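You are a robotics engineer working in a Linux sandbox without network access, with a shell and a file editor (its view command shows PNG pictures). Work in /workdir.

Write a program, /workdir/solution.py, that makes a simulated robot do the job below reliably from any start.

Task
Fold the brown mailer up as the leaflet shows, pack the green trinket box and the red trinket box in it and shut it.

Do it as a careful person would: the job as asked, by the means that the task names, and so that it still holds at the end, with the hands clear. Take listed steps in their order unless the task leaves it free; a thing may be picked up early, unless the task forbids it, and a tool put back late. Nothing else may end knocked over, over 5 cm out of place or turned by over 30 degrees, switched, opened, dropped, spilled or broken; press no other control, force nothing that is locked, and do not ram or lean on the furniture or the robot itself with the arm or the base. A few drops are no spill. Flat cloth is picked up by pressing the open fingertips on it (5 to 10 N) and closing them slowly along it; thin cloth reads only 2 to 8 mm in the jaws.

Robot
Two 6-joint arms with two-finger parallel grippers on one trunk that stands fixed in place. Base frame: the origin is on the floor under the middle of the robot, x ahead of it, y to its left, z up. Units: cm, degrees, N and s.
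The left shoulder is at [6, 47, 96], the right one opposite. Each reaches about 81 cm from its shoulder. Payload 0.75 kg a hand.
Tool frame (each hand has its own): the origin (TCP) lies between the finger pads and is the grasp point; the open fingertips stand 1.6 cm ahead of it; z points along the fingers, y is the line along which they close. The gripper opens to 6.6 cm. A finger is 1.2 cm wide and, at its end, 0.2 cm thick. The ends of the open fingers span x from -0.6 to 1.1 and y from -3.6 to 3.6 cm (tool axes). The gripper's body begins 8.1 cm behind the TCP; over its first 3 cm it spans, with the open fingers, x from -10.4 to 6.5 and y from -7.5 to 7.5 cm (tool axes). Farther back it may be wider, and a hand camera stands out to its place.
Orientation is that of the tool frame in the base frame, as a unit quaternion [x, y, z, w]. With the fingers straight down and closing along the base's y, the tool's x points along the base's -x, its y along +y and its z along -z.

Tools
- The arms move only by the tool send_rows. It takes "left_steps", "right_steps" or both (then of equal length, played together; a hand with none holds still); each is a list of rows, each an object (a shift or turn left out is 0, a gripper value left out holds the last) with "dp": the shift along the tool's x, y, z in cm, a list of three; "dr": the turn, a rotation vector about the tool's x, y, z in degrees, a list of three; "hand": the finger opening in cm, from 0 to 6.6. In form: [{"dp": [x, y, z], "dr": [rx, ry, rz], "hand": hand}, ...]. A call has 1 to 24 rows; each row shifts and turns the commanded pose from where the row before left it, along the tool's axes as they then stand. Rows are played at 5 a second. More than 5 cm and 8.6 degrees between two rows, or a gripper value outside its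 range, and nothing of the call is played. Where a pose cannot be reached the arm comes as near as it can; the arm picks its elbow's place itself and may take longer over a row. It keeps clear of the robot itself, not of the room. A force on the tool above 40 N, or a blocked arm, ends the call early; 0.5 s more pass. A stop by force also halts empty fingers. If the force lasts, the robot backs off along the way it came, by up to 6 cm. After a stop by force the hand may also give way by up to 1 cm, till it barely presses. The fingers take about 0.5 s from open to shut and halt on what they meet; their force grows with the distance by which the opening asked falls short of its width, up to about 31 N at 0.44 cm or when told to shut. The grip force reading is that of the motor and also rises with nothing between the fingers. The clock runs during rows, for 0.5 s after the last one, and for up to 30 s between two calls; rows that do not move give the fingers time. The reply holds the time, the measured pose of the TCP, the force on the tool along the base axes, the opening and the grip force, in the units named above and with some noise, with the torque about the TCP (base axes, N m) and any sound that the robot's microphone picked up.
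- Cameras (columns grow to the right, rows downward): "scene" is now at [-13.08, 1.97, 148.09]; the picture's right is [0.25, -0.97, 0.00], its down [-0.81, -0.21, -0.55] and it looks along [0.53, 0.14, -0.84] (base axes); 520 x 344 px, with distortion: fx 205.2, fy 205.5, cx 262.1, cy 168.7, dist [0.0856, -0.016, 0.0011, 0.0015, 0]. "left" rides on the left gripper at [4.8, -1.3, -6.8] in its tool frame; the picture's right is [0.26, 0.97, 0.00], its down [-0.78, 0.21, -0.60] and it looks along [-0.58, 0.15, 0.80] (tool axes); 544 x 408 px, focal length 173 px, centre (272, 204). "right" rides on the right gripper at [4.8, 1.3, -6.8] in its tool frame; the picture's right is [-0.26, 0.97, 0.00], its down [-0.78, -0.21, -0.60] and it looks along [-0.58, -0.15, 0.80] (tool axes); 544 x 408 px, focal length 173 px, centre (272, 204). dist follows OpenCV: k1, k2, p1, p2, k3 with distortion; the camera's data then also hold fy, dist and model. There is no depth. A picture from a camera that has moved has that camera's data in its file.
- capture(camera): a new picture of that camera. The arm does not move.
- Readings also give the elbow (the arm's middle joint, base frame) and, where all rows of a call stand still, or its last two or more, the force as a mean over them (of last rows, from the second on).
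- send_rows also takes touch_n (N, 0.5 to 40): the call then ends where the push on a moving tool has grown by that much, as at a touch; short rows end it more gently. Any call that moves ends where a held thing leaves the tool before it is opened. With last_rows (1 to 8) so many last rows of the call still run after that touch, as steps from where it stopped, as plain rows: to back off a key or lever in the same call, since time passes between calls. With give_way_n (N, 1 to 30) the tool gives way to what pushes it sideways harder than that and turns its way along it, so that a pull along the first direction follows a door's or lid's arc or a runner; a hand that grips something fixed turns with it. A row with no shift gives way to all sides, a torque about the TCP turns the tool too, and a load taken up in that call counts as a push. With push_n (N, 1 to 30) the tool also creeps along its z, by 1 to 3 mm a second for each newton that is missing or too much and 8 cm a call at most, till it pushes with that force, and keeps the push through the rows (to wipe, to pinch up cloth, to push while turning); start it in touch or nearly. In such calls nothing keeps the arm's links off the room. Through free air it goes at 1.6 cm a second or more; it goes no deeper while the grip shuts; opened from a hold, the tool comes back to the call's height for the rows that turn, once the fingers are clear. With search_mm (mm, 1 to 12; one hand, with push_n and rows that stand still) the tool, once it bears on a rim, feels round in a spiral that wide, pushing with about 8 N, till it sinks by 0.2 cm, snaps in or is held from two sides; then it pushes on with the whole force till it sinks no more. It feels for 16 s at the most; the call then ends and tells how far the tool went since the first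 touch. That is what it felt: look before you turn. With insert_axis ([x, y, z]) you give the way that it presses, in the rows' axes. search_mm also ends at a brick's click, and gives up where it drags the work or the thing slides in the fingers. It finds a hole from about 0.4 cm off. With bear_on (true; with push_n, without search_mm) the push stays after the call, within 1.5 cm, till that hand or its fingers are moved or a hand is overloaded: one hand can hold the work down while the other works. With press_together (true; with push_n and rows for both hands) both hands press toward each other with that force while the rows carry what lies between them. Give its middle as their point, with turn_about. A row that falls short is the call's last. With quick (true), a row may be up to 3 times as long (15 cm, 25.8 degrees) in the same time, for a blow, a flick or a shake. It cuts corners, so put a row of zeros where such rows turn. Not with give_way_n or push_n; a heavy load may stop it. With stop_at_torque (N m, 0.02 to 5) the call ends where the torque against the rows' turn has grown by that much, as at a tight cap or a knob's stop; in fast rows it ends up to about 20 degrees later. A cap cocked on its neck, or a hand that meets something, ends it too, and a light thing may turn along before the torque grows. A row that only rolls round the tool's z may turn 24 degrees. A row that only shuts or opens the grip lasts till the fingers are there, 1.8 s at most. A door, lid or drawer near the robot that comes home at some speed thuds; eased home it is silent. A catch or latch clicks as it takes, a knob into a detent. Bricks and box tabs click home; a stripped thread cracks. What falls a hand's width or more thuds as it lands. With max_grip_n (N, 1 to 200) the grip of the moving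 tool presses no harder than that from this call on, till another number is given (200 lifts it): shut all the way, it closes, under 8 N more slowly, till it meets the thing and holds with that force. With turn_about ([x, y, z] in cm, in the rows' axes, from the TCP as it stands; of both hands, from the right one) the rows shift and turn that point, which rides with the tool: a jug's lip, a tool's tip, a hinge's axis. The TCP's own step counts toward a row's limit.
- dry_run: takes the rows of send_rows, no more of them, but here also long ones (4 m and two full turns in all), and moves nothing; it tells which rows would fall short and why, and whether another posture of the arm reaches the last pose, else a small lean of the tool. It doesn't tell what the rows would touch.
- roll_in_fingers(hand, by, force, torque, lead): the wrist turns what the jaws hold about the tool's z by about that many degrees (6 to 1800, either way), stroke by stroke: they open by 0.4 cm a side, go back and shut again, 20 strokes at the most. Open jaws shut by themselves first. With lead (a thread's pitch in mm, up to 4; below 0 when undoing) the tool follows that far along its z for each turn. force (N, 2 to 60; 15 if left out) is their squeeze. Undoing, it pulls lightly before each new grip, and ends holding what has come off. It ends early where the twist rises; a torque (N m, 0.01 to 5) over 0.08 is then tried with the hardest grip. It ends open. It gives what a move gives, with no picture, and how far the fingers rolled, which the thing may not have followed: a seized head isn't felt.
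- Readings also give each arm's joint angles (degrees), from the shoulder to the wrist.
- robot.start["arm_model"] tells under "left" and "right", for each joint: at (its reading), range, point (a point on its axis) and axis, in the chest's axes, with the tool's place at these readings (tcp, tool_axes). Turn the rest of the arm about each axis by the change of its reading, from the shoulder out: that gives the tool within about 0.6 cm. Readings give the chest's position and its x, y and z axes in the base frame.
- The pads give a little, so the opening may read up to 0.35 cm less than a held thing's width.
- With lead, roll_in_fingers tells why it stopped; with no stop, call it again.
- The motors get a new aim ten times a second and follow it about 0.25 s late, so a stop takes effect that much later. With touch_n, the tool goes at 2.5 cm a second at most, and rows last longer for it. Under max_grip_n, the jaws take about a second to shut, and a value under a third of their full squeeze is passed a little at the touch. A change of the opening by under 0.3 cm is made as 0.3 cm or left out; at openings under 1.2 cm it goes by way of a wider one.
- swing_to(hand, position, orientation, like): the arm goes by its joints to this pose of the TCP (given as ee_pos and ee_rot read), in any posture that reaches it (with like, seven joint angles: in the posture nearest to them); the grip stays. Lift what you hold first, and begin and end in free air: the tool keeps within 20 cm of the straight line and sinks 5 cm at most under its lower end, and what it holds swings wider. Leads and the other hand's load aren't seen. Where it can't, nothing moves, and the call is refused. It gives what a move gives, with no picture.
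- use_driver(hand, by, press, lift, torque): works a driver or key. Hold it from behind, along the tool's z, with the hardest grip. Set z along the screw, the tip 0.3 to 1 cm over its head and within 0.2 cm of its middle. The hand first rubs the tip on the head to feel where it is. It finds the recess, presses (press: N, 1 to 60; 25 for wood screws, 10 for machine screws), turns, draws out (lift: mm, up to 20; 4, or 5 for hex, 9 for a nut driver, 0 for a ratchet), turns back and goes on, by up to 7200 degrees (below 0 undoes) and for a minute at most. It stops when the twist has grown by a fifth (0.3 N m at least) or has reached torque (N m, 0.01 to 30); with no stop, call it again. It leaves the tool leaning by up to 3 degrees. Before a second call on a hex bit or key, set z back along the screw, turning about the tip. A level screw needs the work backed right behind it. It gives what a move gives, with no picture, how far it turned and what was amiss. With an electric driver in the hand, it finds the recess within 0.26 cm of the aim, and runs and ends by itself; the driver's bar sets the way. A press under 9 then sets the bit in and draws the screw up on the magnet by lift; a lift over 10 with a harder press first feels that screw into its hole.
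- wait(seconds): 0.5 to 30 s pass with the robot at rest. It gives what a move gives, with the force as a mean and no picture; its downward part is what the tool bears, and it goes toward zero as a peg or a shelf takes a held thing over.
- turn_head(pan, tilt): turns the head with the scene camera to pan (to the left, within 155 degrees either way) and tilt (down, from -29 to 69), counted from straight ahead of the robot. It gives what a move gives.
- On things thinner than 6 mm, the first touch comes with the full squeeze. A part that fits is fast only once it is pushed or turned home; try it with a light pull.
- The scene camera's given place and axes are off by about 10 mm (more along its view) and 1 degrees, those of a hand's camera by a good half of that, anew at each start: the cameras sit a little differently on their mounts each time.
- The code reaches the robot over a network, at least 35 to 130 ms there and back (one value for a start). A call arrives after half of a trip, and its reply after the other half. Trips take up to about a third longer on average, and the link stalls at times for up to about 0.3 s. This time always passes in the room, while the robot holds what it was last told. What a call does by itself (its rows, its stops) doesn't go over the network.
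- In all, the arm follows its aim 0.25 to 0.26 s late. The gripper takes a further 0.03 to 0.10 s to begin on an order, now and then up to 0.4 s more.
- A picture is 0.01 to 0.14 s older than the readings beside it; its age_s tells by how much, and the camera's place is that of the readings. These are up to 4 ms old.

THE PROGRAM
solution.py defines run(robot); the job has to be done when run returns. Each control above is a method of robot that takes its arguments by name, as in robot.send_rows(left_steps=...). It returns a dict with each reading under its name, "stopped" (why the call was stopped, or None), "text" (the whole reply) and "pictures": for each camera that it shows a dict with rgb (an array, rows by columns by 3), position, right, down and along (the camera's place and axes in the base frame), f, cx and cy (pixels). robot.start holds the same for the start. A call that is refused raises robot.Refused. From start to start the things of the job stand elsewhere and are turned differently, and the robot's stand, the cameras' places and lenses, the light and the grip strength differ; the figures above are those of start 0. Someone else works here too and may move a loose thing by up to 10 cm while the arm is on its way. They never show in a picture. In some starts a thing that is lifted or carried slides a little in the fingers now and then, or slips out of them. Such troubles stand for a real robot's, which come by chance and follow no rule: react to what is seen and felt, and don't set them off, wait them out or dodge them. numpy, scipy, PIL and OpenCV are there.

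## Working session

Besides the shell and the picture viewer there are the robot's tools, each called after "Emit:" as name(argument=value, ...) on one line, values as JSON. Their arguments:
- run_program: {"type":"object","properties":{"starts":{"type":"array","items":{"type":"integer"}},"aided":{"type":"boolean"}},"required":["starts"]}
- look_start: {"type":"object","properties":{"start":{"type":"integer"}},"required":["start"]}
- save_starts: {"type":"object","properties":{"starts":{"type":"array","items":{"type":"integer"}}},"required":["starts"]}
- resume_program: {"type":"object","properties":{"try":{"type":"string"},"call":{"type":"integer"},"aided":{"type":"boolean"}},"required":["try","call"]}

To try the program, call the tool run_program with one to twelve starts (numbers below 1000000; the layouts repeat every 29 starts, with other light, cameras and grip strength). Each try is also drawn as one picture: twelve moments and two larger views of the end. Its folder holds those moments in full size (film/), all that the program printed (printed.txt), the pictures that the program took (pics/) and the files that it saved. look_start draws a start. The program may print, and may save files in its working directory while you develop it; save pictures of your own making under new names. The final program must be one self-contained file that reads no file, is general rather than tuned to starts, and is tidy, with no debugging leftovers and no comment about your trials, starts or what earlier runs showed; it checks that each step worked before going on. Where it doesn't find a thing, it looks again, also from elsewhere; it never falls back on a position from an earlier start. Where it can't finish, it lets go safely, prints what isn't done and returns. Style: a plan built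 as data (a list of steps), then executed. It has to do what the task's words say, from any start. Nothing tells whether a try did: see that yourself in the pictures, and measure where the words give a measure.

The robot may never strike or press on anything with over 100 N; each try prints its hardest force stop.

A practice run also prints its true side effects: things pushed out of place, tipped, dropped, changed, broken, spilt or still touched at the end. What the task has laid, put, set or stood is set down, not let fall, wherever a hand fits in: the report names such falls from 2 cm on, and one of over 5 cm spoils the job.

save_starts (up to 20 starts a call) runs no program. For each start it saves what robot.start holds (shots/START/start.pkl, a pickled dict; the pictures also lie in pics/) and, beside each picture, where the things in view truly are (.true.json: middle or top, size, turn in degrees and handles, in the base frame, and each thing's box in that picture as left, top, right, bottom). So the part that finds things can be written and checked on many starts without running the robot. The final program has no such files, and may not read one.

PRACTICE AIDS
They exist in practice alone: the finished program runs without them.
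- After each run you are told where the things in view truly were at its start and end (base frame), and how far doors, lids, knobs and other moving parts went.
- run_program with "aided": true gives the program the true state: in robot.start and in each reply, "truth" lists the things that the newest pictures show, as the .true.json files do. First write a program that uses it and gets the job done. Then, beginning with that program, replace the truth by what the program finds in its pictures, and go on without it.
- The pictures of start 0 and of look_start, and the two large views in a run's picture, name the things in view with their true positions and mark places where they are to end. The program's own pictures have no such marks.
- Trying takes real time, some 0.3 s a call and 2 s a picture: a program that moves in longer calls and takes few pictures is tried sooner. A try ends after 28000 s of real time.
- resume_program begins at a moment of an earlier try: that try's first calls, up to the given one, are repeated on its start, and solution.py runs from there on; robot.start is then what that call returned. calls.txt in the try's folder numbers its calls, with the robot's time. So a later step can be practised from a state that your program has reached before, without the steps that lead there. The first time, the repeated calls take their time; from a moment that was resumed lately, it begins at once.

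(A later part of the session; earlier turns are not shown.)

Emit:
run_program(starts=[70,71,72,73,74,75,76,77,78,79,80,81])

```text
start 70: the program ran to its end; ended at 1557 s after 965 calls; force stops 0; side effects: none; picture: runs/068_start70/film.png
truly, at the start (base frame, cm): brown mailer middle [37.0, 13.0, 74.1], turned -26.0 degrees; green trinket box middle [55.3, -4.4, 75.7], turned -101.0 degrees; brown mailer inside top [37.2, 13.4, 74.3], turned -26.0 degrees; red trinket box middle [53.9, -11.7, 75.7], turned -101.0 degrees; brown mailer lid middle [44.2, 27.8, 74.1], turned to -0.0 degrees (shut 90.0, open 0.0); brown mailer back wall middle [40.7, 20.5, 74.1], turned to -0.0 degrees (shut 90.0, open 0.0); brown mailer left lid wing middle [36.0, 31.9, 74.1], turned to 0.0 degrees (shut 90.0, open 0.0); brown mailer left back ear middle [31.2, 24.9, 74.1], turned to 0.0 degrees (shut 90.0, open 0.0); brown mailer right lid wing middle [52.5, 24.0, 74.1], turned to 0.0 degrees (shut 90.0, open 0.0); brown mailer tuck flap middle [47.6, 34.8, 74.1], turned to -0.0 degrees (shut 90.0, open 0.0); brown mailer right back ear middle [50.0, 15.8, 74.1], turned to 0.0 degrees (shut 90.0, open 0.0); brown mailer right front ear middle [42.9, 1.1, 74.1], turned to -0.0 degrees (shut 90.0, open 0.0); brown mailer left outer wall middle [27.1, 17.8, 74.1], turned to -0.0 degrees (shut 90.0, open 0.0); brown mailer front wall middle [33.5, 5.6, 74.1], turned to 0.0 degrees (shut 90.0, open 0.0); brown mailer right outer wall middle [47.0, 8.3, 74.1], turned to -0.0 degrees (shut 90.0, open 0.0); brown mailer left wall top middle [24.4, 19.1, 74.1], turned to 0.0 degrees (shut 90.0, open 0.0)
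truly, at the end (base frame, cm): brown mailer right wall top middle [37.3, -4.8, 79.4], turned to 93.2 degrees (shut 90.0, open 0.0); brown mailer left wall top middle [34.0, 10.9, 79.5], turned to 89.7 degrees (shut 90.0, open 0.0); brown mailer right outer wall middle [37.4, -5.1, 76.8], turned to 89.5 degrees (shut 90.0, open 0.0); brown mailer left outer wall middle [33.9, 11.3, 76.8], turned to 89.5 degrees (shut 90.0, open 0.0); mailer leaflet middle [66.5, 41.1, 87.3], turned -62.0 degrees; brown mailer right inner wall middle [37.2, -4.4, 76.8], turned to 86.0 degrees (shut 90.0, open 0.0); brown mailer left inner wall middle [34.1, 10.6, 76.9], turned to 89.5 degrees (shut 90.0, open 0.0); brown mailer left lid wing middle [34.2, 10.1, 77.3], turned to 91.1 degrees (shut 90.0, open 0.0)
truly, parts that move: brown mailer lid turns from 90 (shut) to 0 (open) degrees: -0 at the start, -0.3 to 91 on the way, 91 at the end; brown mailer back wall turns from 90 (shut) to 0 (open) degrees: -0 at the start, -0.1 to 92.5 on the way, 91.4 at the end; brown mailer left lid wing turns from 90 (shut) to 0 (open) degrees: 0 at the start, 0 to 172 on the way, 91.1 at the end; brown mailer left back ear turns from 90 (shut) to 0 (open) degrees: 0 at the start, 0 to 172 on the way, 89.5 at the end; brown mailer right lid wing turns from 90 (shut) to 0 (open) degrees: 0 at the start, 0 to 170.7 on the way, 89.5 at the end; brown mailer tuck flap turns from 90 (shut) to 0 (open) degrees: -0 at the start, -0.7 to 127.7 on the way, 88.5 at the end; brown mailer right back ear turns from 90 (shut) to 0 (open) degrees: 0 at the start, 0 to 172 on the way, 89.5 at the end; brown mailer right front ear turns from 90 (shut) to 0 (open) degrees: -0 at the start, -54.2 to 161.8 on the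 way, 89.5 at the end
The mailer is folded, packed and shut.

start 71: the program ran to its end; ended at 1546 s after 948 calls; force stops 0; side effects: none; picture: runs/068_start71/film.png
truly, at the start (base frame, cm): brown mailer middle [33.9, 19.2, 74.1], turned -46.0 degrees; green trinket box middle [61.9, -10.4, 75.7], turned 100.0 degrees; brown mailer inside top [34.2, 19.5, 74.3], turned -46.0 degrees; red trinket box middle [60.7, -3.2, 75.7], turned 100.0 degrees; brown mailer left lid wing middle [39.4, 37.3, 74.1], turned to 0.0 degrees (shut 90.0, open 0.0); brown mailer lid middle [45.7, 30.6, 74.1], turned to -0.0 degrees (shut 90.0, open 0.0); brown mailer back wall middle [39.9, 25.0, 74.1], turned to -0.0 degrees (shut 90.0, open 0.0); brown mailer left back ear middle [32.5, 32.4, 74.1], turned to 0.0 degrees (shut 90.0, open 0.0); brown mailer tuck flap middle [51.3, 36.1, 74.1], turned to -0.0 degrees (shut 90.0, open 0.0); brown mailer left outer wall middle [26.3, 27.1, 74.1], turned to -0.0 degrees (shut 90.0, open 0.0); brown mailer right lid wing middle [52.2, 24.2, 74.1], turned to 0.0 degrees (shut 90.0, open 0.0); brown mailer left wall top middle [24.2, 29.2, 74.1], turned to 0.0 degrees (shut 90.0, open 0.0); brown mailer right back ear middle [47.1, 17.4, 74.1], turned to 0.0 degrees (shut 90.0, open 0.0); brown mailer left inner wall middle [22.1, 31.3, 74.1], turned to 0.0 degrees (shut 90.0, open 0.0); mailer leaflet middle [68.4, 40.8, 87.3], turned -61.0 degrees; brown mailer right outer wall middle [41.6, 11.3, 74.1], turned to -0.0 degrees (shut 90.0, open 0.0)
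truly, at the end (base frame, cm): brown mailer left wall top middle [35.8, 11.6, 79.5], turned to 88.9 degrees (shut 90.0, open 0.0); brown mailer left outer wall middle [35.7, 11.9, 76.8], turned to 89.5 degrees (shut 90.0, open 0.0); brown mailer left inner wall middle [35.8, 11.2, 76.9], turned to 90.3 degrees (shut 90.0, open 0.0); brown mailer left lid wing middle [35.9, 10.8, 77.3], turned to 90.3 degrees (shut 90.0, open 0.0); brown mailer right wall top middle [39.2, -4.1, 79.4], turned to 92.9 degrees (shut 90.0, open 0.0); brown mailer right outer wall middle [39.3, -4.4, 76.8], turned to 89.5 degrees (shut 90.0, open 0.0)
truly, parts that move: brown mailer left lid wing turns from 90 (shut) to 0 (open) degrees: 0 at the start, 0 to 172 on the way, 90.3 at the end; brown mailer lid turns from 90 (shut) to 0 (open) degrees: -0 at the start, -0.3 to 91.1 on the way, 91.1 at the end; brown mailer back wall turns from 90 (shut) to 0 (open) degrees: -0 at the start, -0.1 to 92.5 on the way, 91.3 at the end; brown mailer left back ear turns from 90 (shut) to 0 (open) degrees: 0 at the start, 0 to 172 on the way, 89.5 at the end; brown mailer tuck flap turns from 90 (shut) to 0 (open) degrees: -0 at the start, -0.2 to 131.1 on the way, 88.4 at the end; brown mailer left outer wall turns from 90 (shut) to 0 (open) degrees: -0 at the start, -0 to 90.5 on the way, 89.5 at the end; brown mailer right lid wing turns from 90 (shut) to 0 (open) degrees: 0 at the start, 0 to 171 on the way, 88.8 at the end; brown mailer left wall top turns from 90 (shut) to 0 (open) degrees: 0 at the start, 0 to 99.3 on the way, 88.9 at the end
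The mailer is folded, packed and shut.

start 72: the program ran to its end; ended at 1784 s after 1079 calls; force stops 0; side effects: none; picture: runs/068_start72/film.png
truly, at the start (base frame, cm): brown mailer middle [35.3, 15.5, 74.1], turned -82.0 degrees; green trinket box middle [65.6, -9.1, 75.7], turned -162.0 degrees; brown mailer inside top [35.7, 15.6, 74.3], turned -82.0 degrees; red trinket box middle [58.6, -11.4, 75.7], turned -162.0 degrees; brown mailer back wall middle [43.5, 16.7, 74.1], turned to -0.0 degrees (shut 90.0, open 0.0); brown mailer left back ear middle [41.9, 27.1, 74.1], turned to 0.0 degrees (shut 90.0, open 0.0); brown mailer left outer wall middle [33.7, 26.4, 74.1], turned to -0.0 degrees (shut 90.0, open 0.0); brown mailer left wall top middle [33.3, 29.4, 74.1], turned to 0.0 degrees (shut 90.0, open 0.0); brown mailer lid middle [51.6, 17.9, 74.1], turned to -0.0 degrees (shut 90.0, open 0.0); brown mailer left lid wing middle [50.4, 27.0, 74.1], turned to 0.0 degrees (shut 90.0, open 0.0); brown mailer left inner wall middle [32.9, 32.3, 74.1], turned to 0.0 degrees (shut 90.0, open 0.0); brown mailer front wall middle [27.1, 14.3, 74.1], turned to 0.0 degrees (shut 90.0, open 0.0); brown mailer right back ear middle [44.9, 6.4, 74.1], turned to 0.0 degrees (shut 90.0, open 0.0); brown mailer left front ear middle [25.7, 24.7, 74.1], turned to -0.0 degrees (shut 90.0, open 0.0); brown mailer right outer wall middle [36.9, 4.7, 74.1], turned to -0.0 degrees (shut 90.0, open 0.0); brown mailer right lid wing middle [53.0, 8.9, 74.1], turned to 0.0 degrees (shut 90.0, open 0.0)
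truly, at the end (base frame, cm): brown mailer left wall top middle [33.6, 11.4, 79.5], turned to 87.6 degrees (shut 90.0, open 0.0); brown mailer right wall top middle [36.2, -4.4, 79.4], turned to 90.6 degrees (shut 90.0, open 0.0); brown mailer left outer wall middle [33.6, 11.7, 76.8], turned to 89.5 degrees (shut 90.0, open 0.0); brown mailer left inner wall middle [33.7, 11.0, 76.9], turned to 91.6 degrees (shut 90.0, open 0.0); brown mailer left lid wing middle [33.8, 10.6, 77.3], turned to 90.2 degrees (shut 90.0, open 0.0); brown mailer right outer wall middle [36.3, -4.8, 76.8], turned to 89.5 degrees (shut 90.0, open 0.0); brown mailer right inner wall middle [36.2, -4.1, 76.8], turned to 88.7 degrees (shut 90.0, open 0.0)
truly, parts that move: brown mailer back wall turns from 90 (shut) to 0 (open) degrees: -0 at the start, -0 to 92.5 on the way, 91.3 at the end; brown mailer left back ear turns from 90 (shut) to 0 (open) degrees: 0 at the start, 0 to 172 on the way, 89.5 at the end; brown mailer left outer wall turns from 90 (shut) to 0 (open) degrees: -0 at the start, -0 to 90.7 on the way, 89.5 at the end; brown mailer left wall top turns from 90 (shut) to 0 (open) degrees: 0 at the start, 0 to 98.8 on the way, 87.6 at the end; brown mailer lid turns from 90 (shut) to 0 (open) degrees: -0 at the start, -0.3 to 91.2 on the way, 91.1 at the end; brown mailer left lid wing turns from 90 (shut) to 0 (open) degrees: 0 at the start, 0 to 172 on the way, 90.2 at the end; brown mailer left inner wall turns from 90 (shut) to 0 (open) degrees: 0 at the start, -0.1 to 111.6 on the way, 91.6 at the end; brown mailer front wall turns from 90 (shut) to 0 (open) degrees: 0 at the start, 0 to 154.7 on the way, 89.2 at the end
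The mailer is folded, packed and shut.

start 73: the program ran to its end; ended at 1714 s after 1015 calls; force stops 0; side effects: none; picture: runs/068_start73/film.png
truly, at the start (base frame, cm): brown mailer middle [28.5, 10.4, 74.1], turned -20.0 degrees; green trinket box middle [54.5, -12.9, 75.7], turned 120.0 degrees; brown mailer inside top [28.6, 10.8, 74.3], turned -20.0 degrees; red trinket box middle [50.9, -6.4, 75.7], turned 120.0 degrees; brown mailer right front ear middle [35.6, -0.8, 74.1], turned to -0.0 degrees (shut 90.0, open 0.0); brown mailer front wall middle [25.7, 2.6, 74.1], turned to 0.0 degrees (shut 90.0, open 0.0); brown mailer right outer wall middle [38.8, 6.7, 74.1], turned to -0.0 degrees (shut 90.0, open 0.0); brown mailer right wall top middle [41.7, 5.7, 74.1], turned to 0.0 degrees (shut 90.0, open 0.0); brown mailer right inner wall middle [44.4, 4.7, 74.1], turned to 0.0 degrees (shut 90.0, open 0.0); brown mailer lid middle [34.0, 25.9, 74.1], turned to -0.0 degrees (shut 90.0, open 0.0); brown mailer back wall middle [31.3, 18.2, 74.1], turned to -0.0 degrees (shut 90.0, open 0.0); brown mailer right lid wing middle [42.7, 22.9, 74.1], turned to 0.0 degrees (shut 90.0, open 0.0); brown mailer right back ear middle [41.1, 14.5, 74.1], turned to 0.0 degrees (shut 90.0, open 0.0); brown mailer tuck flap middle [36.7, 33.2, 74.1], turned to -0.0 degrees (shut 90.0, open 0.0); brown mailer left lid wing middle [25.5, 29.1, 74.1], turned to 0.0 degrees (shut 90.0, open 0.0); goods board middle [52.7, -9.7, 74.3], turned 120.0 degrees
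truly, at the end (base frame, cm): mailer leaflet middle [61.6, 39.7, 87.3], turned -30.0 degrees; brown mailer right wall top middle [42.7, -6.7, 79.5], turned to 89.6 degrees (shut 90.0, open 0.0); brown mailer right inner wall middle [42.5, -6.4, 76.9], turned to 89.6 degrees (shut 90.0, open 0.0); brown mailer left wall top middle [35.0, 7.4, 79.4], turned to 91.3 degrees (shut 90.0, open 0.0)
truly, parts that move: brown mailer right front ear turns from 90 (shut) to 0 (open) degrees: -0 at the start, -69.9 to 165.4 on the way, 89.5 at the end; brown mailer front wall turns from 90 (shut) to 0 (open) degrees: 0 at the start, 0 to 158.8 on the way, 89.2 at the end; brown mailer right outer wall turns from 90 (shut) to 0 (open) degrees: -0 at the start, -0 to 90.6 on the way, 89.5 at the end; brown mailer right wall top turns from 90 (shut) to 0 (open) degrees: 0 at the start, -0.3 to 99.2 on the way, 89.6 at the end; brown mailer right inner wall turns from 90 (shut) to 0 (open) degrees: 0 at the start, 0 to 107.3 on the way, 89.6 at the end; brown mailer lid turns from 90 (shut) to 0 (open) degrees: -0 at the start, -1.3 to 91.2 on the way, 91.2 at the end; brown mailer back wall turns from 90 (shut) to 0 (open) degrees: -0 at the start, -0.1 to 92.5 on the way, 91.2 at the end; brown mailer right lid wing turns from 90 (shut) to 0 (open) degrees: 0 at the start, 0 to 170.4 on the way, 89 at the end
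The mailer is folded, packed and shut.

start 74: the program ran to its end; ended at 1589 s after 971 calls; force stops 0; side effects: none; picture: runs/068_start74/film.png
truly, at the start (base frame, cm): brown mailer middle [29.1, 9.4, 74.1], turned -21.0 degrees; green trinket box middle [54.3, -9.1, 75.7], turned 89.0 degrees; brown mailer inside top [29.3, 9.7, 74.3], turned -21.0 degrees; red trinket box middle [54.4, -1.7, 75.7], turned 89.0 degrees; brown mailer right front ear middle [36.0, -2.0, 74.1], turned to -0.0 degrees (shut 90.0, open 0.0); goods board middle [54.4, -5.4, 74.3], turned 89.0 degrees; brown mailer back wall middle [32.1, 17.2, 74.1], turned to -0.0 degrees (shut 90.0, open 0.0); brown mailer right inner wall middle [44.9, 3.4, 74.1], turned to 0.0 degrees (shut 90.0, open 0.0); brown mailer right wall top middle [42.2, 4.4, 74.1], turned to 0.0 degrees (shut 90.0, open 0.0); brown mailer right outer wall middle [39.4, 5.5, 74.1], turned to -0.0 degrees (shut 90.0, open 0.0); brown mailer right back ear middle [41.8, 13.3, 74.1], turned to 0.0 degrees (shut 90.0, open 0.0); brown mailer lid middle [34.9, 24.8, 74.1], turned to -0.0 degrees (shut 90.0, open 0.0); brown mailer front wall middle [26.2, 1.6, 74.1], turned to 0.0 degrees (shut 90.0, open 0.0); brown mailer left back ear middle [22.2, 20.7, 74.1], turned to 0.0 degrees (shut 90.0, open 0.0); brown mailer left outer wall middle [18.8, 13.3, 74.1], turned to -0.0 degrees (shut 90.0, open 0.0); brown mailer right lid wing middle [43.5, 21.6, 74.1], turned to 0.0 degrees (shut 90.0, open 0.0)
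truly, at the end (base frame, cm): mailer leaflet middle [61.1, 41.2, 87.3], turned -38.0 degrees; brown mailer right wall top middle [39.6, -6.1, 79.4], turned to 91.7 degrees (shut 90.0, open 0.0); brown mailer right outer wall middle [39.8, -6.3, 76.8], turned to 89.5 degrees (shut 90.0, open 0.0); brown mailer right inner wall middle [39.4, -5.7, 76.8], turned to 87.5 degrees (shut 90.0, open 0.0); brown mailer left wall top middle [31.8, 8.0, 79.4], turned to 90.9 degrees (shut 90.0, open 0.0)
truly, parts that move: brown mailer right front ear turns from 90 (shut) to 0 (open) degrees: -0 at the start, -74.7 to 170.6 on the way, 89.5 at the end; brown mailer back wall turns from 90 (shut) to 0 (open) degrees: -0 at the start, -0.1 to 92.5 on the way, 91.3 at the end; brown mailer right inner wall turns from 90 (shut) to 0 (open) degrees: 0 at the start, 0 to 107.4 on the way, 87.5 at the end; brown mailer right wall top turns from 90 (shut) to 0 (open) degrees: 0 at the start, -0.1 to 99.4 on the way, 91.7 at the end; brown mailer right outer wall turns from 90 (shut) to 0 (open) degrees: -0 at the start, -0 to 90.6 on the way, 89.5 at the end; brown mailer right back ear turns from 90 (shut) to 0 (open) degrees: 0 at the start, 0 to 172 on the way, 89.5 at the end; brown mailer lid turns from 90 (shut) to 0 (open) degrees: -0 at the start, -0.6 to 91.2 on the way, 91.1 at the end; brown mailer front wall turns from 90 (shut) to 0 (open) degrees: 0 at the start, 0 to 160.2 on the way, 89.2 at the end
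The mailer is folded, packed and shut.

start 75: the program ran to its end; ended at 1573 s after 958 calls; force stops 0; side effects: none; picture: runs/068_start75/film.png
truly, at the start (base frame, cm): brown mailer middle [28.7, 5.5, 74.1], turned -45.0 degrees; green trinket box middle [63.6, -15.9, 75.7], turned 79.0 degrees; brown mailer inside top [28.9, 5.8, 74.3], turned -45.0 degrees; red trinket box middle [65.0, -8.6, 75.7], turned 79.0 degrees; brown mailer back wall middle [34.5, 11.5, 74.1], turned to -0.0 degrees (shut 90.0, open 0.0); brown mailer lid middle [40.2, 17.2, 74.1], turned to -0.0 degrees (shut 90.0, open 0.0); brown mailer left back ear middle [26.9, 18.7, 74.1], turned to 0.0 degrees (shut 90.0, open 0.0); brown mailer left lid wing middle [33.8, 23.7, 74.1], turned to 0.0 degrees (shut 90.0, open 0.0); brown mailer left outer wall middle [20.8, 13.3, 74.1], turned to -0.0 degrees (shut 90.0, open 0.0); brown mailer right back ear middle [41.8, 4.0, 74.1], turned to 0.0 degrees (shut 90.0, open 0.0); brown mailer right lid wing middle [46.8, 10.9, 74.1], turned to 0.0 degrees (shut 90.0, open 0.0); brown mailer left wall top middle [18.7, 15.4, 74.1], turned to 0.0 degrees (shut 90.0, open 0.0); brown mailer right outer wall middle [36.5, -2.2, 74.1], turned to -0.0 degrees (shut 90.0, open 0.0); brown mailer tuck flap middle [45.7, 22.8, 74.1], turned to -0.0 degrees (shut 90.0, open 0.0); brown mailer right inner wall middle [40.7, -6.3, 74.1], turned to 0.0 degrees (shut 90.0, open 0.0); brown mailer front wall middle [22.8, -0.3, 74.1], turned to -0.0 degrees (shut 90.0, open 0.0)
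truly, at the end (base frame, cm): brown mailer right wall top middle [42.1, -6.8, 79.4], turned to 92.5 degrees (shut 90.0, open 0.0); mailer leaflet middle [65.7, 37.2, 87.3], turned -56.0 degrees; brown mailer right outer wall middle [42.2, -7.1, 76.8], turned to 89.5 degrees (shut 90.0, open 0.0); brown mailer right inner wall middle [41.9, -6.4, 76.8], turned to 86.7 degrees (shut 90.0, open 0.0); brown mailer left wall top middle [34.6, 7.4, 79.5], turned to 90.0 degrees (shut 90.0, open 0.0)
truly, parts that move: brown mailer back wall turns from 90 (shut) to 0 (open) degrees: -0 at the start, -0.1 to 92.5 on the way, 91.3 at the end; brown mailer lid turns from 90 (shut) to 0 (open) degrees: -0 at the start, -0.5 to 91.1 on the way, 91.1 at the end; brown mailer left back ear turns from 90 (shut) to 0 (open) degrees: 0 at the start, 0 to 171.6 on the way, 89.5 at the end; brown mailer left lid wing turns from 90 (shut) to 0 (open) degrees: 0 at the start, 0 to 172 on the way, 89.6 at the end; brown mailer left outer wall turns from 90 (shut) to 0 (open) degrees: -0 at the start, -0 to 90.5 on the way, 89.5 at the end; brown mailer right back ear turns from 90 (shut) to 0 (open) degrees: 0 at the start, 0 to 171.9 on the way, 89.5 at the end; brown mailer right lid wing turns from 90 (shut) to 0 (open) degrees: 0 at the start, 0 to 172 on the way, 90.2 at the end; brown mailer left wall top turns from 90 (shut) to 0 (open) degrees: 0 at the start, -0.1 to 90.2 on the way, 90 at the end
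The mailer is folded, packed and shut.

start 76: the program ran to its end; ended at 1654 s after 994 calls; force stops 0; side effects: none; picture: runs/068_start76/film.png
truly, at the start (base frame, cm): brown mailer middle [42.0, 10.6, 74.1], turned -63.0 degrees; green trinket box middle [60.3, -16.0, 75.7], turned 34.0 degrees; brown mailer inside top [42.4, 10.8, 74.3], turned -63.0 degrees; red trinket box middle [66.4, -11.8, 75.7], turned 34.0 degrees; brown mailer front wall middle [34.7, 6.8, 74.1], turned to 0.0 degrees (shut 90.0, open 0.0); brown mailer left front ear middle [29.9, 16.1, 74.1], turned to -0.0 degrees (shut 90.0, open 0.0); brown mailer left outer wall middle [37.0, 20.3, 74.1], turned to -0.0 degrees (shut 90.0, open 0.0); brown mailer left wall top middle [35.6, 23.0, 74.1], turned to 0.0 degrees (shut 90.0, open 0.0); brown mailer left inner wall middle [34.2, 25.6, 74.1], turned to 0.0 degrees (shut 90.0, open 0.0); brown mailer right front ear middle [39.5, -2.5, 74.1], turned to -0.0 degrees (shut 90.0, open 0.0); brown mailer back wall middle [49.4, 14.4, 74.1], turned to -0.0 degrees (shut 90.0, open 0.0); brown mailer left back ear middle [44.5, 23.6, 74.1], turned to 0.0 degrees (shut 90.0, open 0.0); brown mailer right outer wall middle [47.0, 0.8, 74.1], turned to -0.0 degrees (shut 90.0, open 0.0); brown mailer right wall top middle [48.4, -1.9, 74.1], turned to 0.0 degrees (shut 90.0, open 0.0); brown mailer right back ear middle [54.1, 5.0, 74.1], turned to 0.0 degrees (shut 90.0, open 0.0); brown mailer right inner wall middle [49.8, -4.5, 74.1], turned to 0.0 degrees (shut 90.0, open 0.0)
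truly, at the end (base frame, cm): brown mailer right wall top middle [40.3, -5.2, 79.4], turned to 90.8 degrees (shut 90.0, open 0.0); mailer leaflet middle [64.4, 41.0, 87.3], turned -37.0 degrees; brown mailer left wall top middle [34.2, 9.6, 79.4], turned to 91.3 degrees (shut 90.0, open 0.0); brown mailer right outer wall middle [40.5, -5.5, 76.8], turned to 89.5 degrees (shut 90.0, open 0.0); brown mailer left outer wall middle [34.0, 9.9, 76.8], turned to 89.5 degrees (shut 90.0, open 0.0); brown mailer right inner wall middle [40.2, -4.9, 76.8], turned to 88.4 degrees (shut 90.0, open 0.0)
truly, parts that move: brown mailer front wall turns from 90 (shut) to 0 (open) degrees: 0 at the start, 0 to 155.7 on the way, 89.2 at the end; brown mailer left front ear turns from 90 (shut) to 0 (open) degrees: -0 at the start, -58.7 to 162.9 on the way, 89.5 at the end; brown mailer left outer wall turns from 90 (shut) to 0 (open) degrees: -0 at the start, -0 to 90.5 on the way, 89.5 at the end; brown mailer left wall top turns from 90 (shut) to 0 (open) degrees: 0 at the start, 0 to 91.3 on the way, 91.3 at the end; brown mailer left inner wall turns from 90 (shut) to 0 (open) degrees: 0 at the start, 0 to 108.1 on the way, 88 at the end; brown mailer right front ear turns from 90 (shut) to 0 (open) degrees: -0 at the start, -58.7 to 165.9 on the way, 89.5 at the end; brown mailer back wall turns from 90 (shut) to 0 (open) degrees: -0 at the start, -0 to 92.5 on the way, 91.3 at the end; brown mailer left back ear turns from 90 (shut) to 0 (open) degrees: 0 at the start, 0 to 172 on the way, 89.5 at the end
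The mailer is folded, packed and shut.

start 77: the program ran to its end; ended at 1665 s after 1014 calls; force stops 0; side effects: none; picture: runs/068_start77/film.png
truly, at the start (base frame, cm): brown mailer middle [31.7, 19.2, 74.1], turned -22.0 degrees; green trinket box middle [54.8, -1.4, 75.7], turned -149.0 degrees; brown mailer inside top [31.9, 19.6, 74.3], turned -22.0 degrees; red trinket box middle [48.5, -5.3, 75.7], turned -149.0 degrees; mailer leaflet middle [63.5, 41.5, 87.3], turned -55.0 degrees; brown mailer tuck flap middle [41.0, 41.6, 74.1], turned to -0.0 degrees (shut 90.0, open 0.0); brown mailer lid middle [38.0, 34.4, 74.1], turned to -0.0 degrees (shut 90.0, open 0.0); brown mailer right front ear middle [38.3, 7.7, 74.1], turned to -0.0 degrees (shut 90.0, open 0.0); brown mailer front wall middle [28.5, 11.6, 74.1], turned to 0.0 degrees (shut 90.0, open 0.0); brown mailer right lid wing middle [46.5, 31.0, 74.1], turned to 0.0 degrees (shut 90.0, open 0.0); brown mailer left lid wing middle [29.6, 38.0, 74.1], turned to 0.0 degrees (shut 90.0, open 0.0); brown mailer back wall middle [34.9, 26.9, 74.1], turned to -0.0 degrees (shut 90.0, open 0.0); brown mailer right back ear middle [44.5, 22.8, 74.1], turned to 0.0 degrees (shut 90.0, open 0.0); brown mailer right outer wall middle [41.9, 15.0, 74.1], turned to -0.0 degrees (shut 90.0, open 0.0); brown mailer right wall top middle [44.6, 13.9, 74.1], turned to 0.0 degrees (shut 90.0, open 0.0); goods board middle [51.7, -3.4, 74.3], turned -149.0 degrees
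truly, at the end (base frame, cm): brown mailer left wall top middle [33.6, 13.1, 79.4], turned to 90.8 degrees (shut 90.0, open 0.0); mailer leaflet middle [63.5, 41.5, 87.3], turned -55.0 degrees; brown mailer left outer wall middle [33.5, 13.4, 76.8], turned to 89.5 degrees (shut 90.0, open 0.0); brown mailer left inner wall middle [33.7, 12.7, 76.8], turned to 88.4 degrees (shut 90.0, open 0.0); brown mailer left lid wing middle [33.8, 12.3, 77.3], turned to 90.4 degrees (shut 90.0, open 0.0); brown mailer right wall top middle [37.7, -2.4, 79.4], turned to 92.0 degrees (shut 90.0, open 0.0)
truly, parts that move: brown mailer tuck flap turns from 90 (shut) to 0 (open) degrees: -0 at the start, -0 to 124.3 on the way, 88.4 at the end; brown mailer lid turns from 90 (shut) to 0 (open) degrees: -0 at the start, -0.3 to 91.1 on the way, 91.1 at the end; brown mailer right front ear turns from 90 (shut) to 0 (open) degrees: -0 at the start, -73.1 to 164.8 on the way, 89.5 at the end; brown mailer front wall turns from 90 (shut) to 0 (open) degrees: 0 at the start, -0.2 to 159.7 on the way, 89.1 at the end; brown mailer right lid wing turns from 90 (shut) to 0 (open) degrees: 0 at the start, 0 to 172 on the way, 91.2 at the end; brown mailer left lid wing turns from 90 (shut) to 0 (open) degrees: 0 at the start, 0 to 172 on the way, 90.4 at the end; brown mailer back wall turns from 90 (shut) to 0 (open) degrees: -0 at the start, -0.1 to 92.5 on the way, 91.3 at the end; brown mailer right back ear turns from 90 (shut) to 0 (open) degrees: 0 at the start, 0 to 172 on the way, 89.5 at the end
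The mailer is folded, packed and shut.

start 78: the program ran to its end; ended at 1693 s after 986 calls; force stops 0; side effects: none; picture: runs/068_start78/film.png
truly, at the start (base frame, cm): brown mailer middle [30.4, 6.8, 74.1], turned -53.0 degrees; green trinket box middle [58.5, -6.6, 75.7], turned -83.0 degrees; brown mailer inside top [30.7, 7.0, 74.3], turned -53.0 degrees; red trinket box middle [59.4, -13.9, 75.7], turned -83.0 degrees; brown mailer right inner wall middle [40.6, -6.7, 74.1], turned to 0.0 degrees (shut 90.0, open 0.0); brown mailer right wall top middle [38.9, -4.4, 74.1], turned to 0.0 degrees (shut 90.0, open 0.0); brown mailer left lid wing middle [38.0, 24.1, 74.1], turned to 0.0 degrees (shut 90.0, open 0.0); brown mailer left back ear middle [30.5, 20.0, 74.1], turned to 0.0 degrees (shut 90.0, open 0.0); brown mailer right front ear middle [30.2, -6.5, 74.1], turned to -0.0 degrees (shut 90.0, open 0.0); brown mailer lid middle [43.5, 16.7, 74.1], turned to -0.0 degrees (shut 90.0, open 0.0); brown mailer back wall middle [37.0, 11.8, 74.1], turned to -0.0 degrees (shut 90.0, open 0.0); brown mailer right outer wall middle [37.0, -2.0, 74.1], turned to -0.0 degrees (shut 90.0, open 0.0); brown mailer tuck flap middle [49.6, 21.4, 74.1], turned to -0.0 degrees (shut 90.0, open 0.0); brown mailer left outer wall middle [23.7, 15.5, 74.1], turned to -0.0 degrees (shut 90.0, open 0.0); brown mailer right lid wing middle [49.1, 9.5, 74.1], turned to 0.0 degrees (shut 90.0, open 0.0); brown mailer left wall top middle [21.9, 17.9, 74.1], turned to 0.0 degrees (shut 90.0, open 0.0)
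truly, at the end (base frame, cm): mailer leaflet middle [54.2, 43.5, 87.3], turned -40.0 degrees; brown mailer left wall top middle [34.9, 9.7, 79.4], turned to 91.4 degrees (shut 90.0, open 0.0); brown mailer right wall top middle [39.6, -5.7, 79.4], turned to 91.1 degrees (shut 90.0, open 0.0); brown mailer left outer wall middle [34.9, 10.0, 76.8], turned to 89.5 degrees (shut 90.0, open 0.0); brown mailer right outer wall middle [39.7, -6.0, 76.8], turned to 89.5 degrees (shut 90.0, open 0.0); brown mailer left inner wall middle [35.1, 9.3, 76.8], turned to 87.8 degrees (shut 90.0, open 0.0); brown mailer left lid wing middle [35.2, 8.9, 77.3], turned to 89.9 degrees (shut 90.0, open 0.0); brown mailer right inner wall middle [39.5, -5.3, 76.8], turned to 88.1 degrees (shut 90.0, open 0.0)
truly, parts that move: brown mailer right inner wall turns from 90 (shut) to 0 (open) degrees: 0 at the start, 0 to 104 on the way, 88.1 at the end; brown mailer right wall top turns from 90 (shut) to 0 (open) degrees: 0 at the start, -0.3 to 98.3 on the way, 91.1 at the end; brown mailer left lid wing turns from 90 (shut) to 0 (open) degrees: 0 at the start, 0 to 172 on the way, 89.9 at the end; brown mailer left back ear turns from 90 (shut) to 0 (open) degrees: 0 at the start, 0 to 172 on the way, 89.5 at the end; brown mailer right front ear turns from 90 (shut) to 0 (open) degrees: -0 at the start, -74.5 to 157 on the way, 89.5 at the end; brown mailer lid turns from 90 (shut) to 0 (open) degrees: -0 at the start, -0.5 to 91.2 on the way, 91.1 at the end; brown mailer back wall turns from 90 (shut) to 0 (open) degrees: -0 at the start, -0.1 to 92.5 on the way, 91.3 at the end; brown mailer right outer wall turns from 90 (shut) to 0 (open) degrees: -0 at the start, -0 to 90.6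 on the way, 89.5 at the end
The mailer is folded, packed and shut.

start 79: the program ran to its end; ended at 1579 s after 973 calls; force stops 0; side effects: none; picture: runs/068_start79/film.png
truly, at the start (base frame, cm): brown mailer middle [36.0, 6.0, 74.1], turned -40.0 degrees; green trinket box middle [65.6, -13.5, 75.7], turned -166.0 degrees; brown mailer inside top [36.3, 6.3, 74.3], turned -40.0 degrees; red trinket box middle [58.4, -15.3, 75.7], turned -166.0 degrees; brown mailer left outer wall middle [27.5, 13.0, 74.1], turned to -0.0 degrees (shut 90.0, open 0.0); brown mailer back wall middle [41.3, 12.4, 74.1], turned to -0.0 degrees (shut 90.0, open 0.0); brown mailer left back ear middle [33.1, 18.9, 74.1], turned to 0.0 degrees (shut 90.0, open 0.0); brown mailer front wall middle [30.8, -0.4, 74.1], turned to 0.0 degrees (shut 90.0, open 0.0); brown mailer left wall top middle [25.2, 14.9, 74.1], turned to 0.0 degrees (shut 90.0, open 0.0); brown mailer left front ear middle [22.8, 6.3, 74.1], turned to -0.0 degrees (shut 90.0, open 0.0); brown mailer left inner wall middle [23.0, 16.7, 74.1], turned to 0.0 degrees (shut 90.0, open 0.0); brown mailer right outer wall middle [44.5, -1.0, 74.1], turned to -0.0 degrees (shut 90.0, open 0.0); brown mailer right back ear middle [49.3, 5.6, 74.1], turned to 0.0 degrees (shut 90.0, open 0.0); brown mailer lid middle [46.5, 18.7, 74.1], turned to -0.0 degrees (shut 90.0, open 0.0); brown mailer left lid wing middle [39.5, 24.6, 74.1], turned to 0.0 degrees (shut 90.0, open 0.0); brown mailer right front ear middle [38.9, -7.0, 74.1], turned to -0.0 degrees (shut 90.0, open 0.0)
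truly, at the end (base frame, cm): brown mailer right wall top middle [34.6, -5.1, 79.4], turned to 93.1 degrees (shut 90.0, open 0.0); brown mailer left wall top middle [31.1, 10.5, 79.4], turned to 91.6 degrees (shut 90.0, open 0.0); brown mailer right outer wall middle [34.7, -5.4, 76.8], turned to 89.5 degrees (shut 90.0, open 0.0); brown mailer right lid wing middle [34.4, -4.3, 77.3], turned to 89.9 degrees (shut 90.0, open 0.0); brown mailer left outer wall middle [31.0, 10.9, 76.8], turned to 89.5 degrees (shut 90.0, open 0.0); brown mailer right inner wall middle [34.5, -4.7, 76.8], turned to 86.1 degrees (shut 90.0, open 0.0); brown mailer left inner wall middle [31.2, 10.2, 76.8], turned to 87.6 degrees (shut 90.0, open 0.0); brown mailer left lid wing middle [31.3, 9.7, 77.3], turned to 90.1 degrees (shut 90.0, open 0.0)
truly, parts that move: brown mailer left outer wall turns from 90 (shut) to 0 (open) degrees: -0 at the start, -0.8 to 90.5 on the way, 89.5 at the end; brown mailer back wall turns from 90 (shut) to 0 (open) degrees: -0 at the start, -0 to 92.5 on the way, 91.3 at the end; brown mailer left back ear turns from 90 (shut) to 0 (open) degrees: 0 at the start, -0.1 to 172 on the way, 89.5 at the end; brown mailer front wall turns from 90 (shut) to 0 (open) degrees: 0 at the start, 0 to 147 on the way, 89.1 at the end; brown mailer left wall top turns from 90 (shut) to 0 (open) degrees: 0 at the start, -0.1 to 99.2 on the way, 91.6 at the end; brown mailer left front ear turns from 90 (shut) to 0 (open) degrees: -0 at the start, -27.9 to 167.3 on the way, 89.5 at the end; brown mailer left inner wall turns from 90 (shut) to 0 (open) degrees: 0 at the start, 0 to 103.1 on the way, 87.6 at the end; brown mailer right outer wall turns from 90 (shut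) to 0 (open) degrees: -0 at the start, -0 to 90.6 on the way, 89.5 at the end
The mailer is folded, packed and shut.

start 80: the program ran to its end; ended at 1651 s after 984 calls; force stops 0; side effects: none; picture: runs/068_start80/film.png
truly, at the start (base frame, cm): brown mailer middle [31.4, 14.1, 74.1], turned -18.0 degrees; green trinket box middle [61.7, -8.7, 75.7], turned -62.0 degrees; brown mailer inside top [31.6, 14.5, 74.3], turned -18.0 degrees; red trinket box middle [65.2, -15.2, 75.7], turned -62.0 degrees; brown mailer right back ear middle [43.9, 18.7, 74.1], turned to 0.0 degrees (shut 90.0, open 0.0); brown mailer back wall middle [34.0, 22.0, 74.1], turned to -0.0 degrees (shut 90.0, open 0.0); brown mailer right outer wall middle [41.9, 10.8, 74.1], turned to -0.0 degrees (shut 90.0, open 0.0); brown mailer right wall top middle [44.8, 9.9, 74.1], turned to 0.0 degrees (shut 90.0, open 0.0); brown mailer right lid wing middle [45.1, 27.2, 74.1], turned to 0.0 degrees (shut 90.0, open 0.0); brown mailer lid middle [36.4, 29.8, 74.1], turned to -0.0 degrees (shut 90.0, open 0.0); brown mailer right inner wall middle [47.6, 9.0, 74.1], turned to 0.0 degrees (shut 90.0, open 0.0); brown mailer right front ear middle [39.0, 3.2, 74.1], turned to -0.0 degrees (shut 90.0, open 0.0); brown mailer front wall middle [29.0, 6.2, 74.1], turned to 0.0 degrees (shut 90.0, open 0.0); brown mailer left back ear middle [23.9, 25.1, 74.1], turned to 0.0 degrees (shut 90.0, open 0.0); brown mailer left outer wall middle [21.0, 17.4, 74.1], turned to -0.0 degrees (shut 90.0, open 0.0); brown mailer left lid wing middle [27.7, 32.7, 74.1], turned to 0.0 degrees (shut 90.0, open 0.0)
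truly, at the end (base frame, cm): brown mailer left wall top middle [34.0, 11.4, 79.5], turned to 90.4 degrees (shut 90.0, open 0.0); mailer leaflet middle [64.7, 44.8, 87.3], turned -49.0 degrees; brown mailer left outer wall middle [33.8, 11.7, 76.8], turned to 89.5 degrees (shut 90.0, open 0.0); brown mailer left inner wall middle [34.1, 11.0, 76.8], turned to 88.8 degrees (shut 90.0, open 0.0); brown mailer left lid wing middle [34.3, 10.5, 77.3], turned to 91.8 degrees (shut 90.0, open 0.0); brown mailer right wall top middle [40.3, -3.4, 79.4], turned to 92.9 degrees (shut 90.0, open 0.0)
truly, parts that move: brown mailer right back ear turns from 90 (shut) to 0 (open) degrees: 0 at the start, 0 to 172 on the way, 89.5 at the end; brown mailer back wall turns from 90 (shut) to 0 (open) degrees: -0 at the start, -0.1 to 92.5 on the way, 91.3 at the end; brown mailer right outer wall turns from 90 (shut) to 0 (open) degrees: -0 at the start, -0 to 90.5 on the way, 89.5 at the end; brown mailer right wall top turns from 90 (shut) to 0 (open) degrees: 0 at the start, -0.1 to 99.4 on the way, 92.9 at the end; brown mailer right lid wing turns from 90 (shut) to 0 (open) degrees: 0 at the start, 0 to 172 on the way, 90.9 at the end; brown mailer lid turns from 90 (shut) to 0 (open) degrees: -0 at the start, -0.4 to 91.2 on the way, 91.1 at the end; brown mailer right inner wall turns from 90 (shut) to 0 (open) degrees: 0 at the start, 0 to 107.3 on the way, 86.3 at the end; brown mailer right front ear turns from 90 (shut) to 0 (open) degrees: -0 at the start, -61.2 to 158.5 on the way, 89.5 at the end
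The mailer is folded, packed and shut.

start 81: the program ran to its end; ended at 1592 s after 1038 calls; force stops 0; side effects: none; picture: runs/068_start81/film.png
truly, at the start (base frame, cm): brown mailer middle [31.6, 15.8, 74.1], turned -19.0 degrees; green trinket box middle [60.0, -8.3, 75.7], turned 158.0 degrees; brown mailer inside top [31.8, 16.2, 74.3], turned -19.0 degrees; red trinket box middle [53.1, -5.5, 75.7], turned 158.0 degrees; brown mailer back wall middle [34.3, 23.7, 74.1], turned to -0.0 degrees (shut 90.0, open 0.0); brown mailer lid middle [37.0, 31.3, 74.1], turned to -0.0 degrees (shut 90.0, open 0.0); brown mailer right back ear middle [44.2, 20.1, 74.1], turned to 0.0 degrees (shut 90.0, open 0.0); brown mailer right lid wing middle [45.6, 28.5, 74.1], turned to 0.0 degrees (shut 90.0, open 0.0); brown mailer left lid wing middle [28.4, 34.4, 74.1], turned to 0.0 degrees (shut 90.0, open 0.0); brown mailer left back ear middle [24.4, 26.9, 74.1], turned to 0.0 degrees (shut 90.0, open 0.0); brown mailer right outer wall middle [42.0, 12.2, 74.1], turned to -0.0 degrees (shut 90.0, open 0.0); brown mailer tuck flap middle [39.5, 38.7, 74.1], turned to -0.0 degrees (shut 90.0, open 0.0); brown mailer right wall top middle [44.9, 11.3, 74.1], turned to 0.0 degrees (shut 90.0, open 0.0); brown mailer left outer wall middle [21.2, 19.3, 74.1], turned to -0.0 degrees (shut 90.0, open 0.0); brown mailer right inner wall middle [47.6, 10.3, 74.1], turned to 0.0 degrees (shut 90.0, open 0.0); brown mailer front wall middle [29.0, 8.0, 74.1], turned to 0.0 degrees (shut 90.0, open 0.0)
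truly, at the end (base frame, cm): mailer leaflet middle [63.7, 43.5, 87.3], turned -55.0 degrees; brown mailer right wall top middle [42.1, -5.3, 79.5], turned to 90.4 degrees (shut 90.0, open 0.0); brown mailer left wall top middle [37.8, 10.2, 79.5], turned to 90.2 degrees (shut 90.0, open 0.0); brown mailer left outer wall middle [37.7, 10.5, 76.8], turned to 89.5 degrees (shut 90.0, open 0.0); brown mailer right outer wall middle [42.2, -5.6, 76.8], turned to 89.5 degrees (shut 90.0, open 0.0); brown mailer right inner wall middle [42.0, -4.9, 76.8], turned to 88.8 degrees (shut 90.0, open 0.0)
truly, parts that move: brown mailer back wall turns from 90 (shut) to 0 (open) degrees: -0 at the start, -0.1 to 92.5 on the way, 91.4 at the end; brown mailer lid turns from 90 (shut) to 0 (open) degrees: -0 at the start, -0.5 to 91.1 on the way, 91 at the end; brown mailer right back ear turns from 90 (shut) to 0 (open) degrees: 0 at the start, 0 to 172 on the way, 89.5 at the end; brown mailer right lid wing turns from 90 (shut) to 0 (open) degrees: 0 at the start, 0 to 171.2 on the way, 89.3 at the end; brown mailer left lid wing turns from 90 (shut) to 0 (open) degrees: 0 at the start, 0 to 172 on the way, 90.2 at the end; brown mailer left back ear turns from 90 (shut) to 0 (open) degrees: 0 at the start, 0 to 172 on the way, 89.5 at the end; brown mailer right outer wall turns from 90 (shut) to 0 (open) degrees: -0 at the start, -0 to 90.5 on the way, 89.5 at the end; brown mailer tuck flap turns from 90 (shut) to 0 (open) degrees: -0 at the start, -0 to 126.4 on the way, 88.5 at the end
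The mailer is folded, packed and shut.
```

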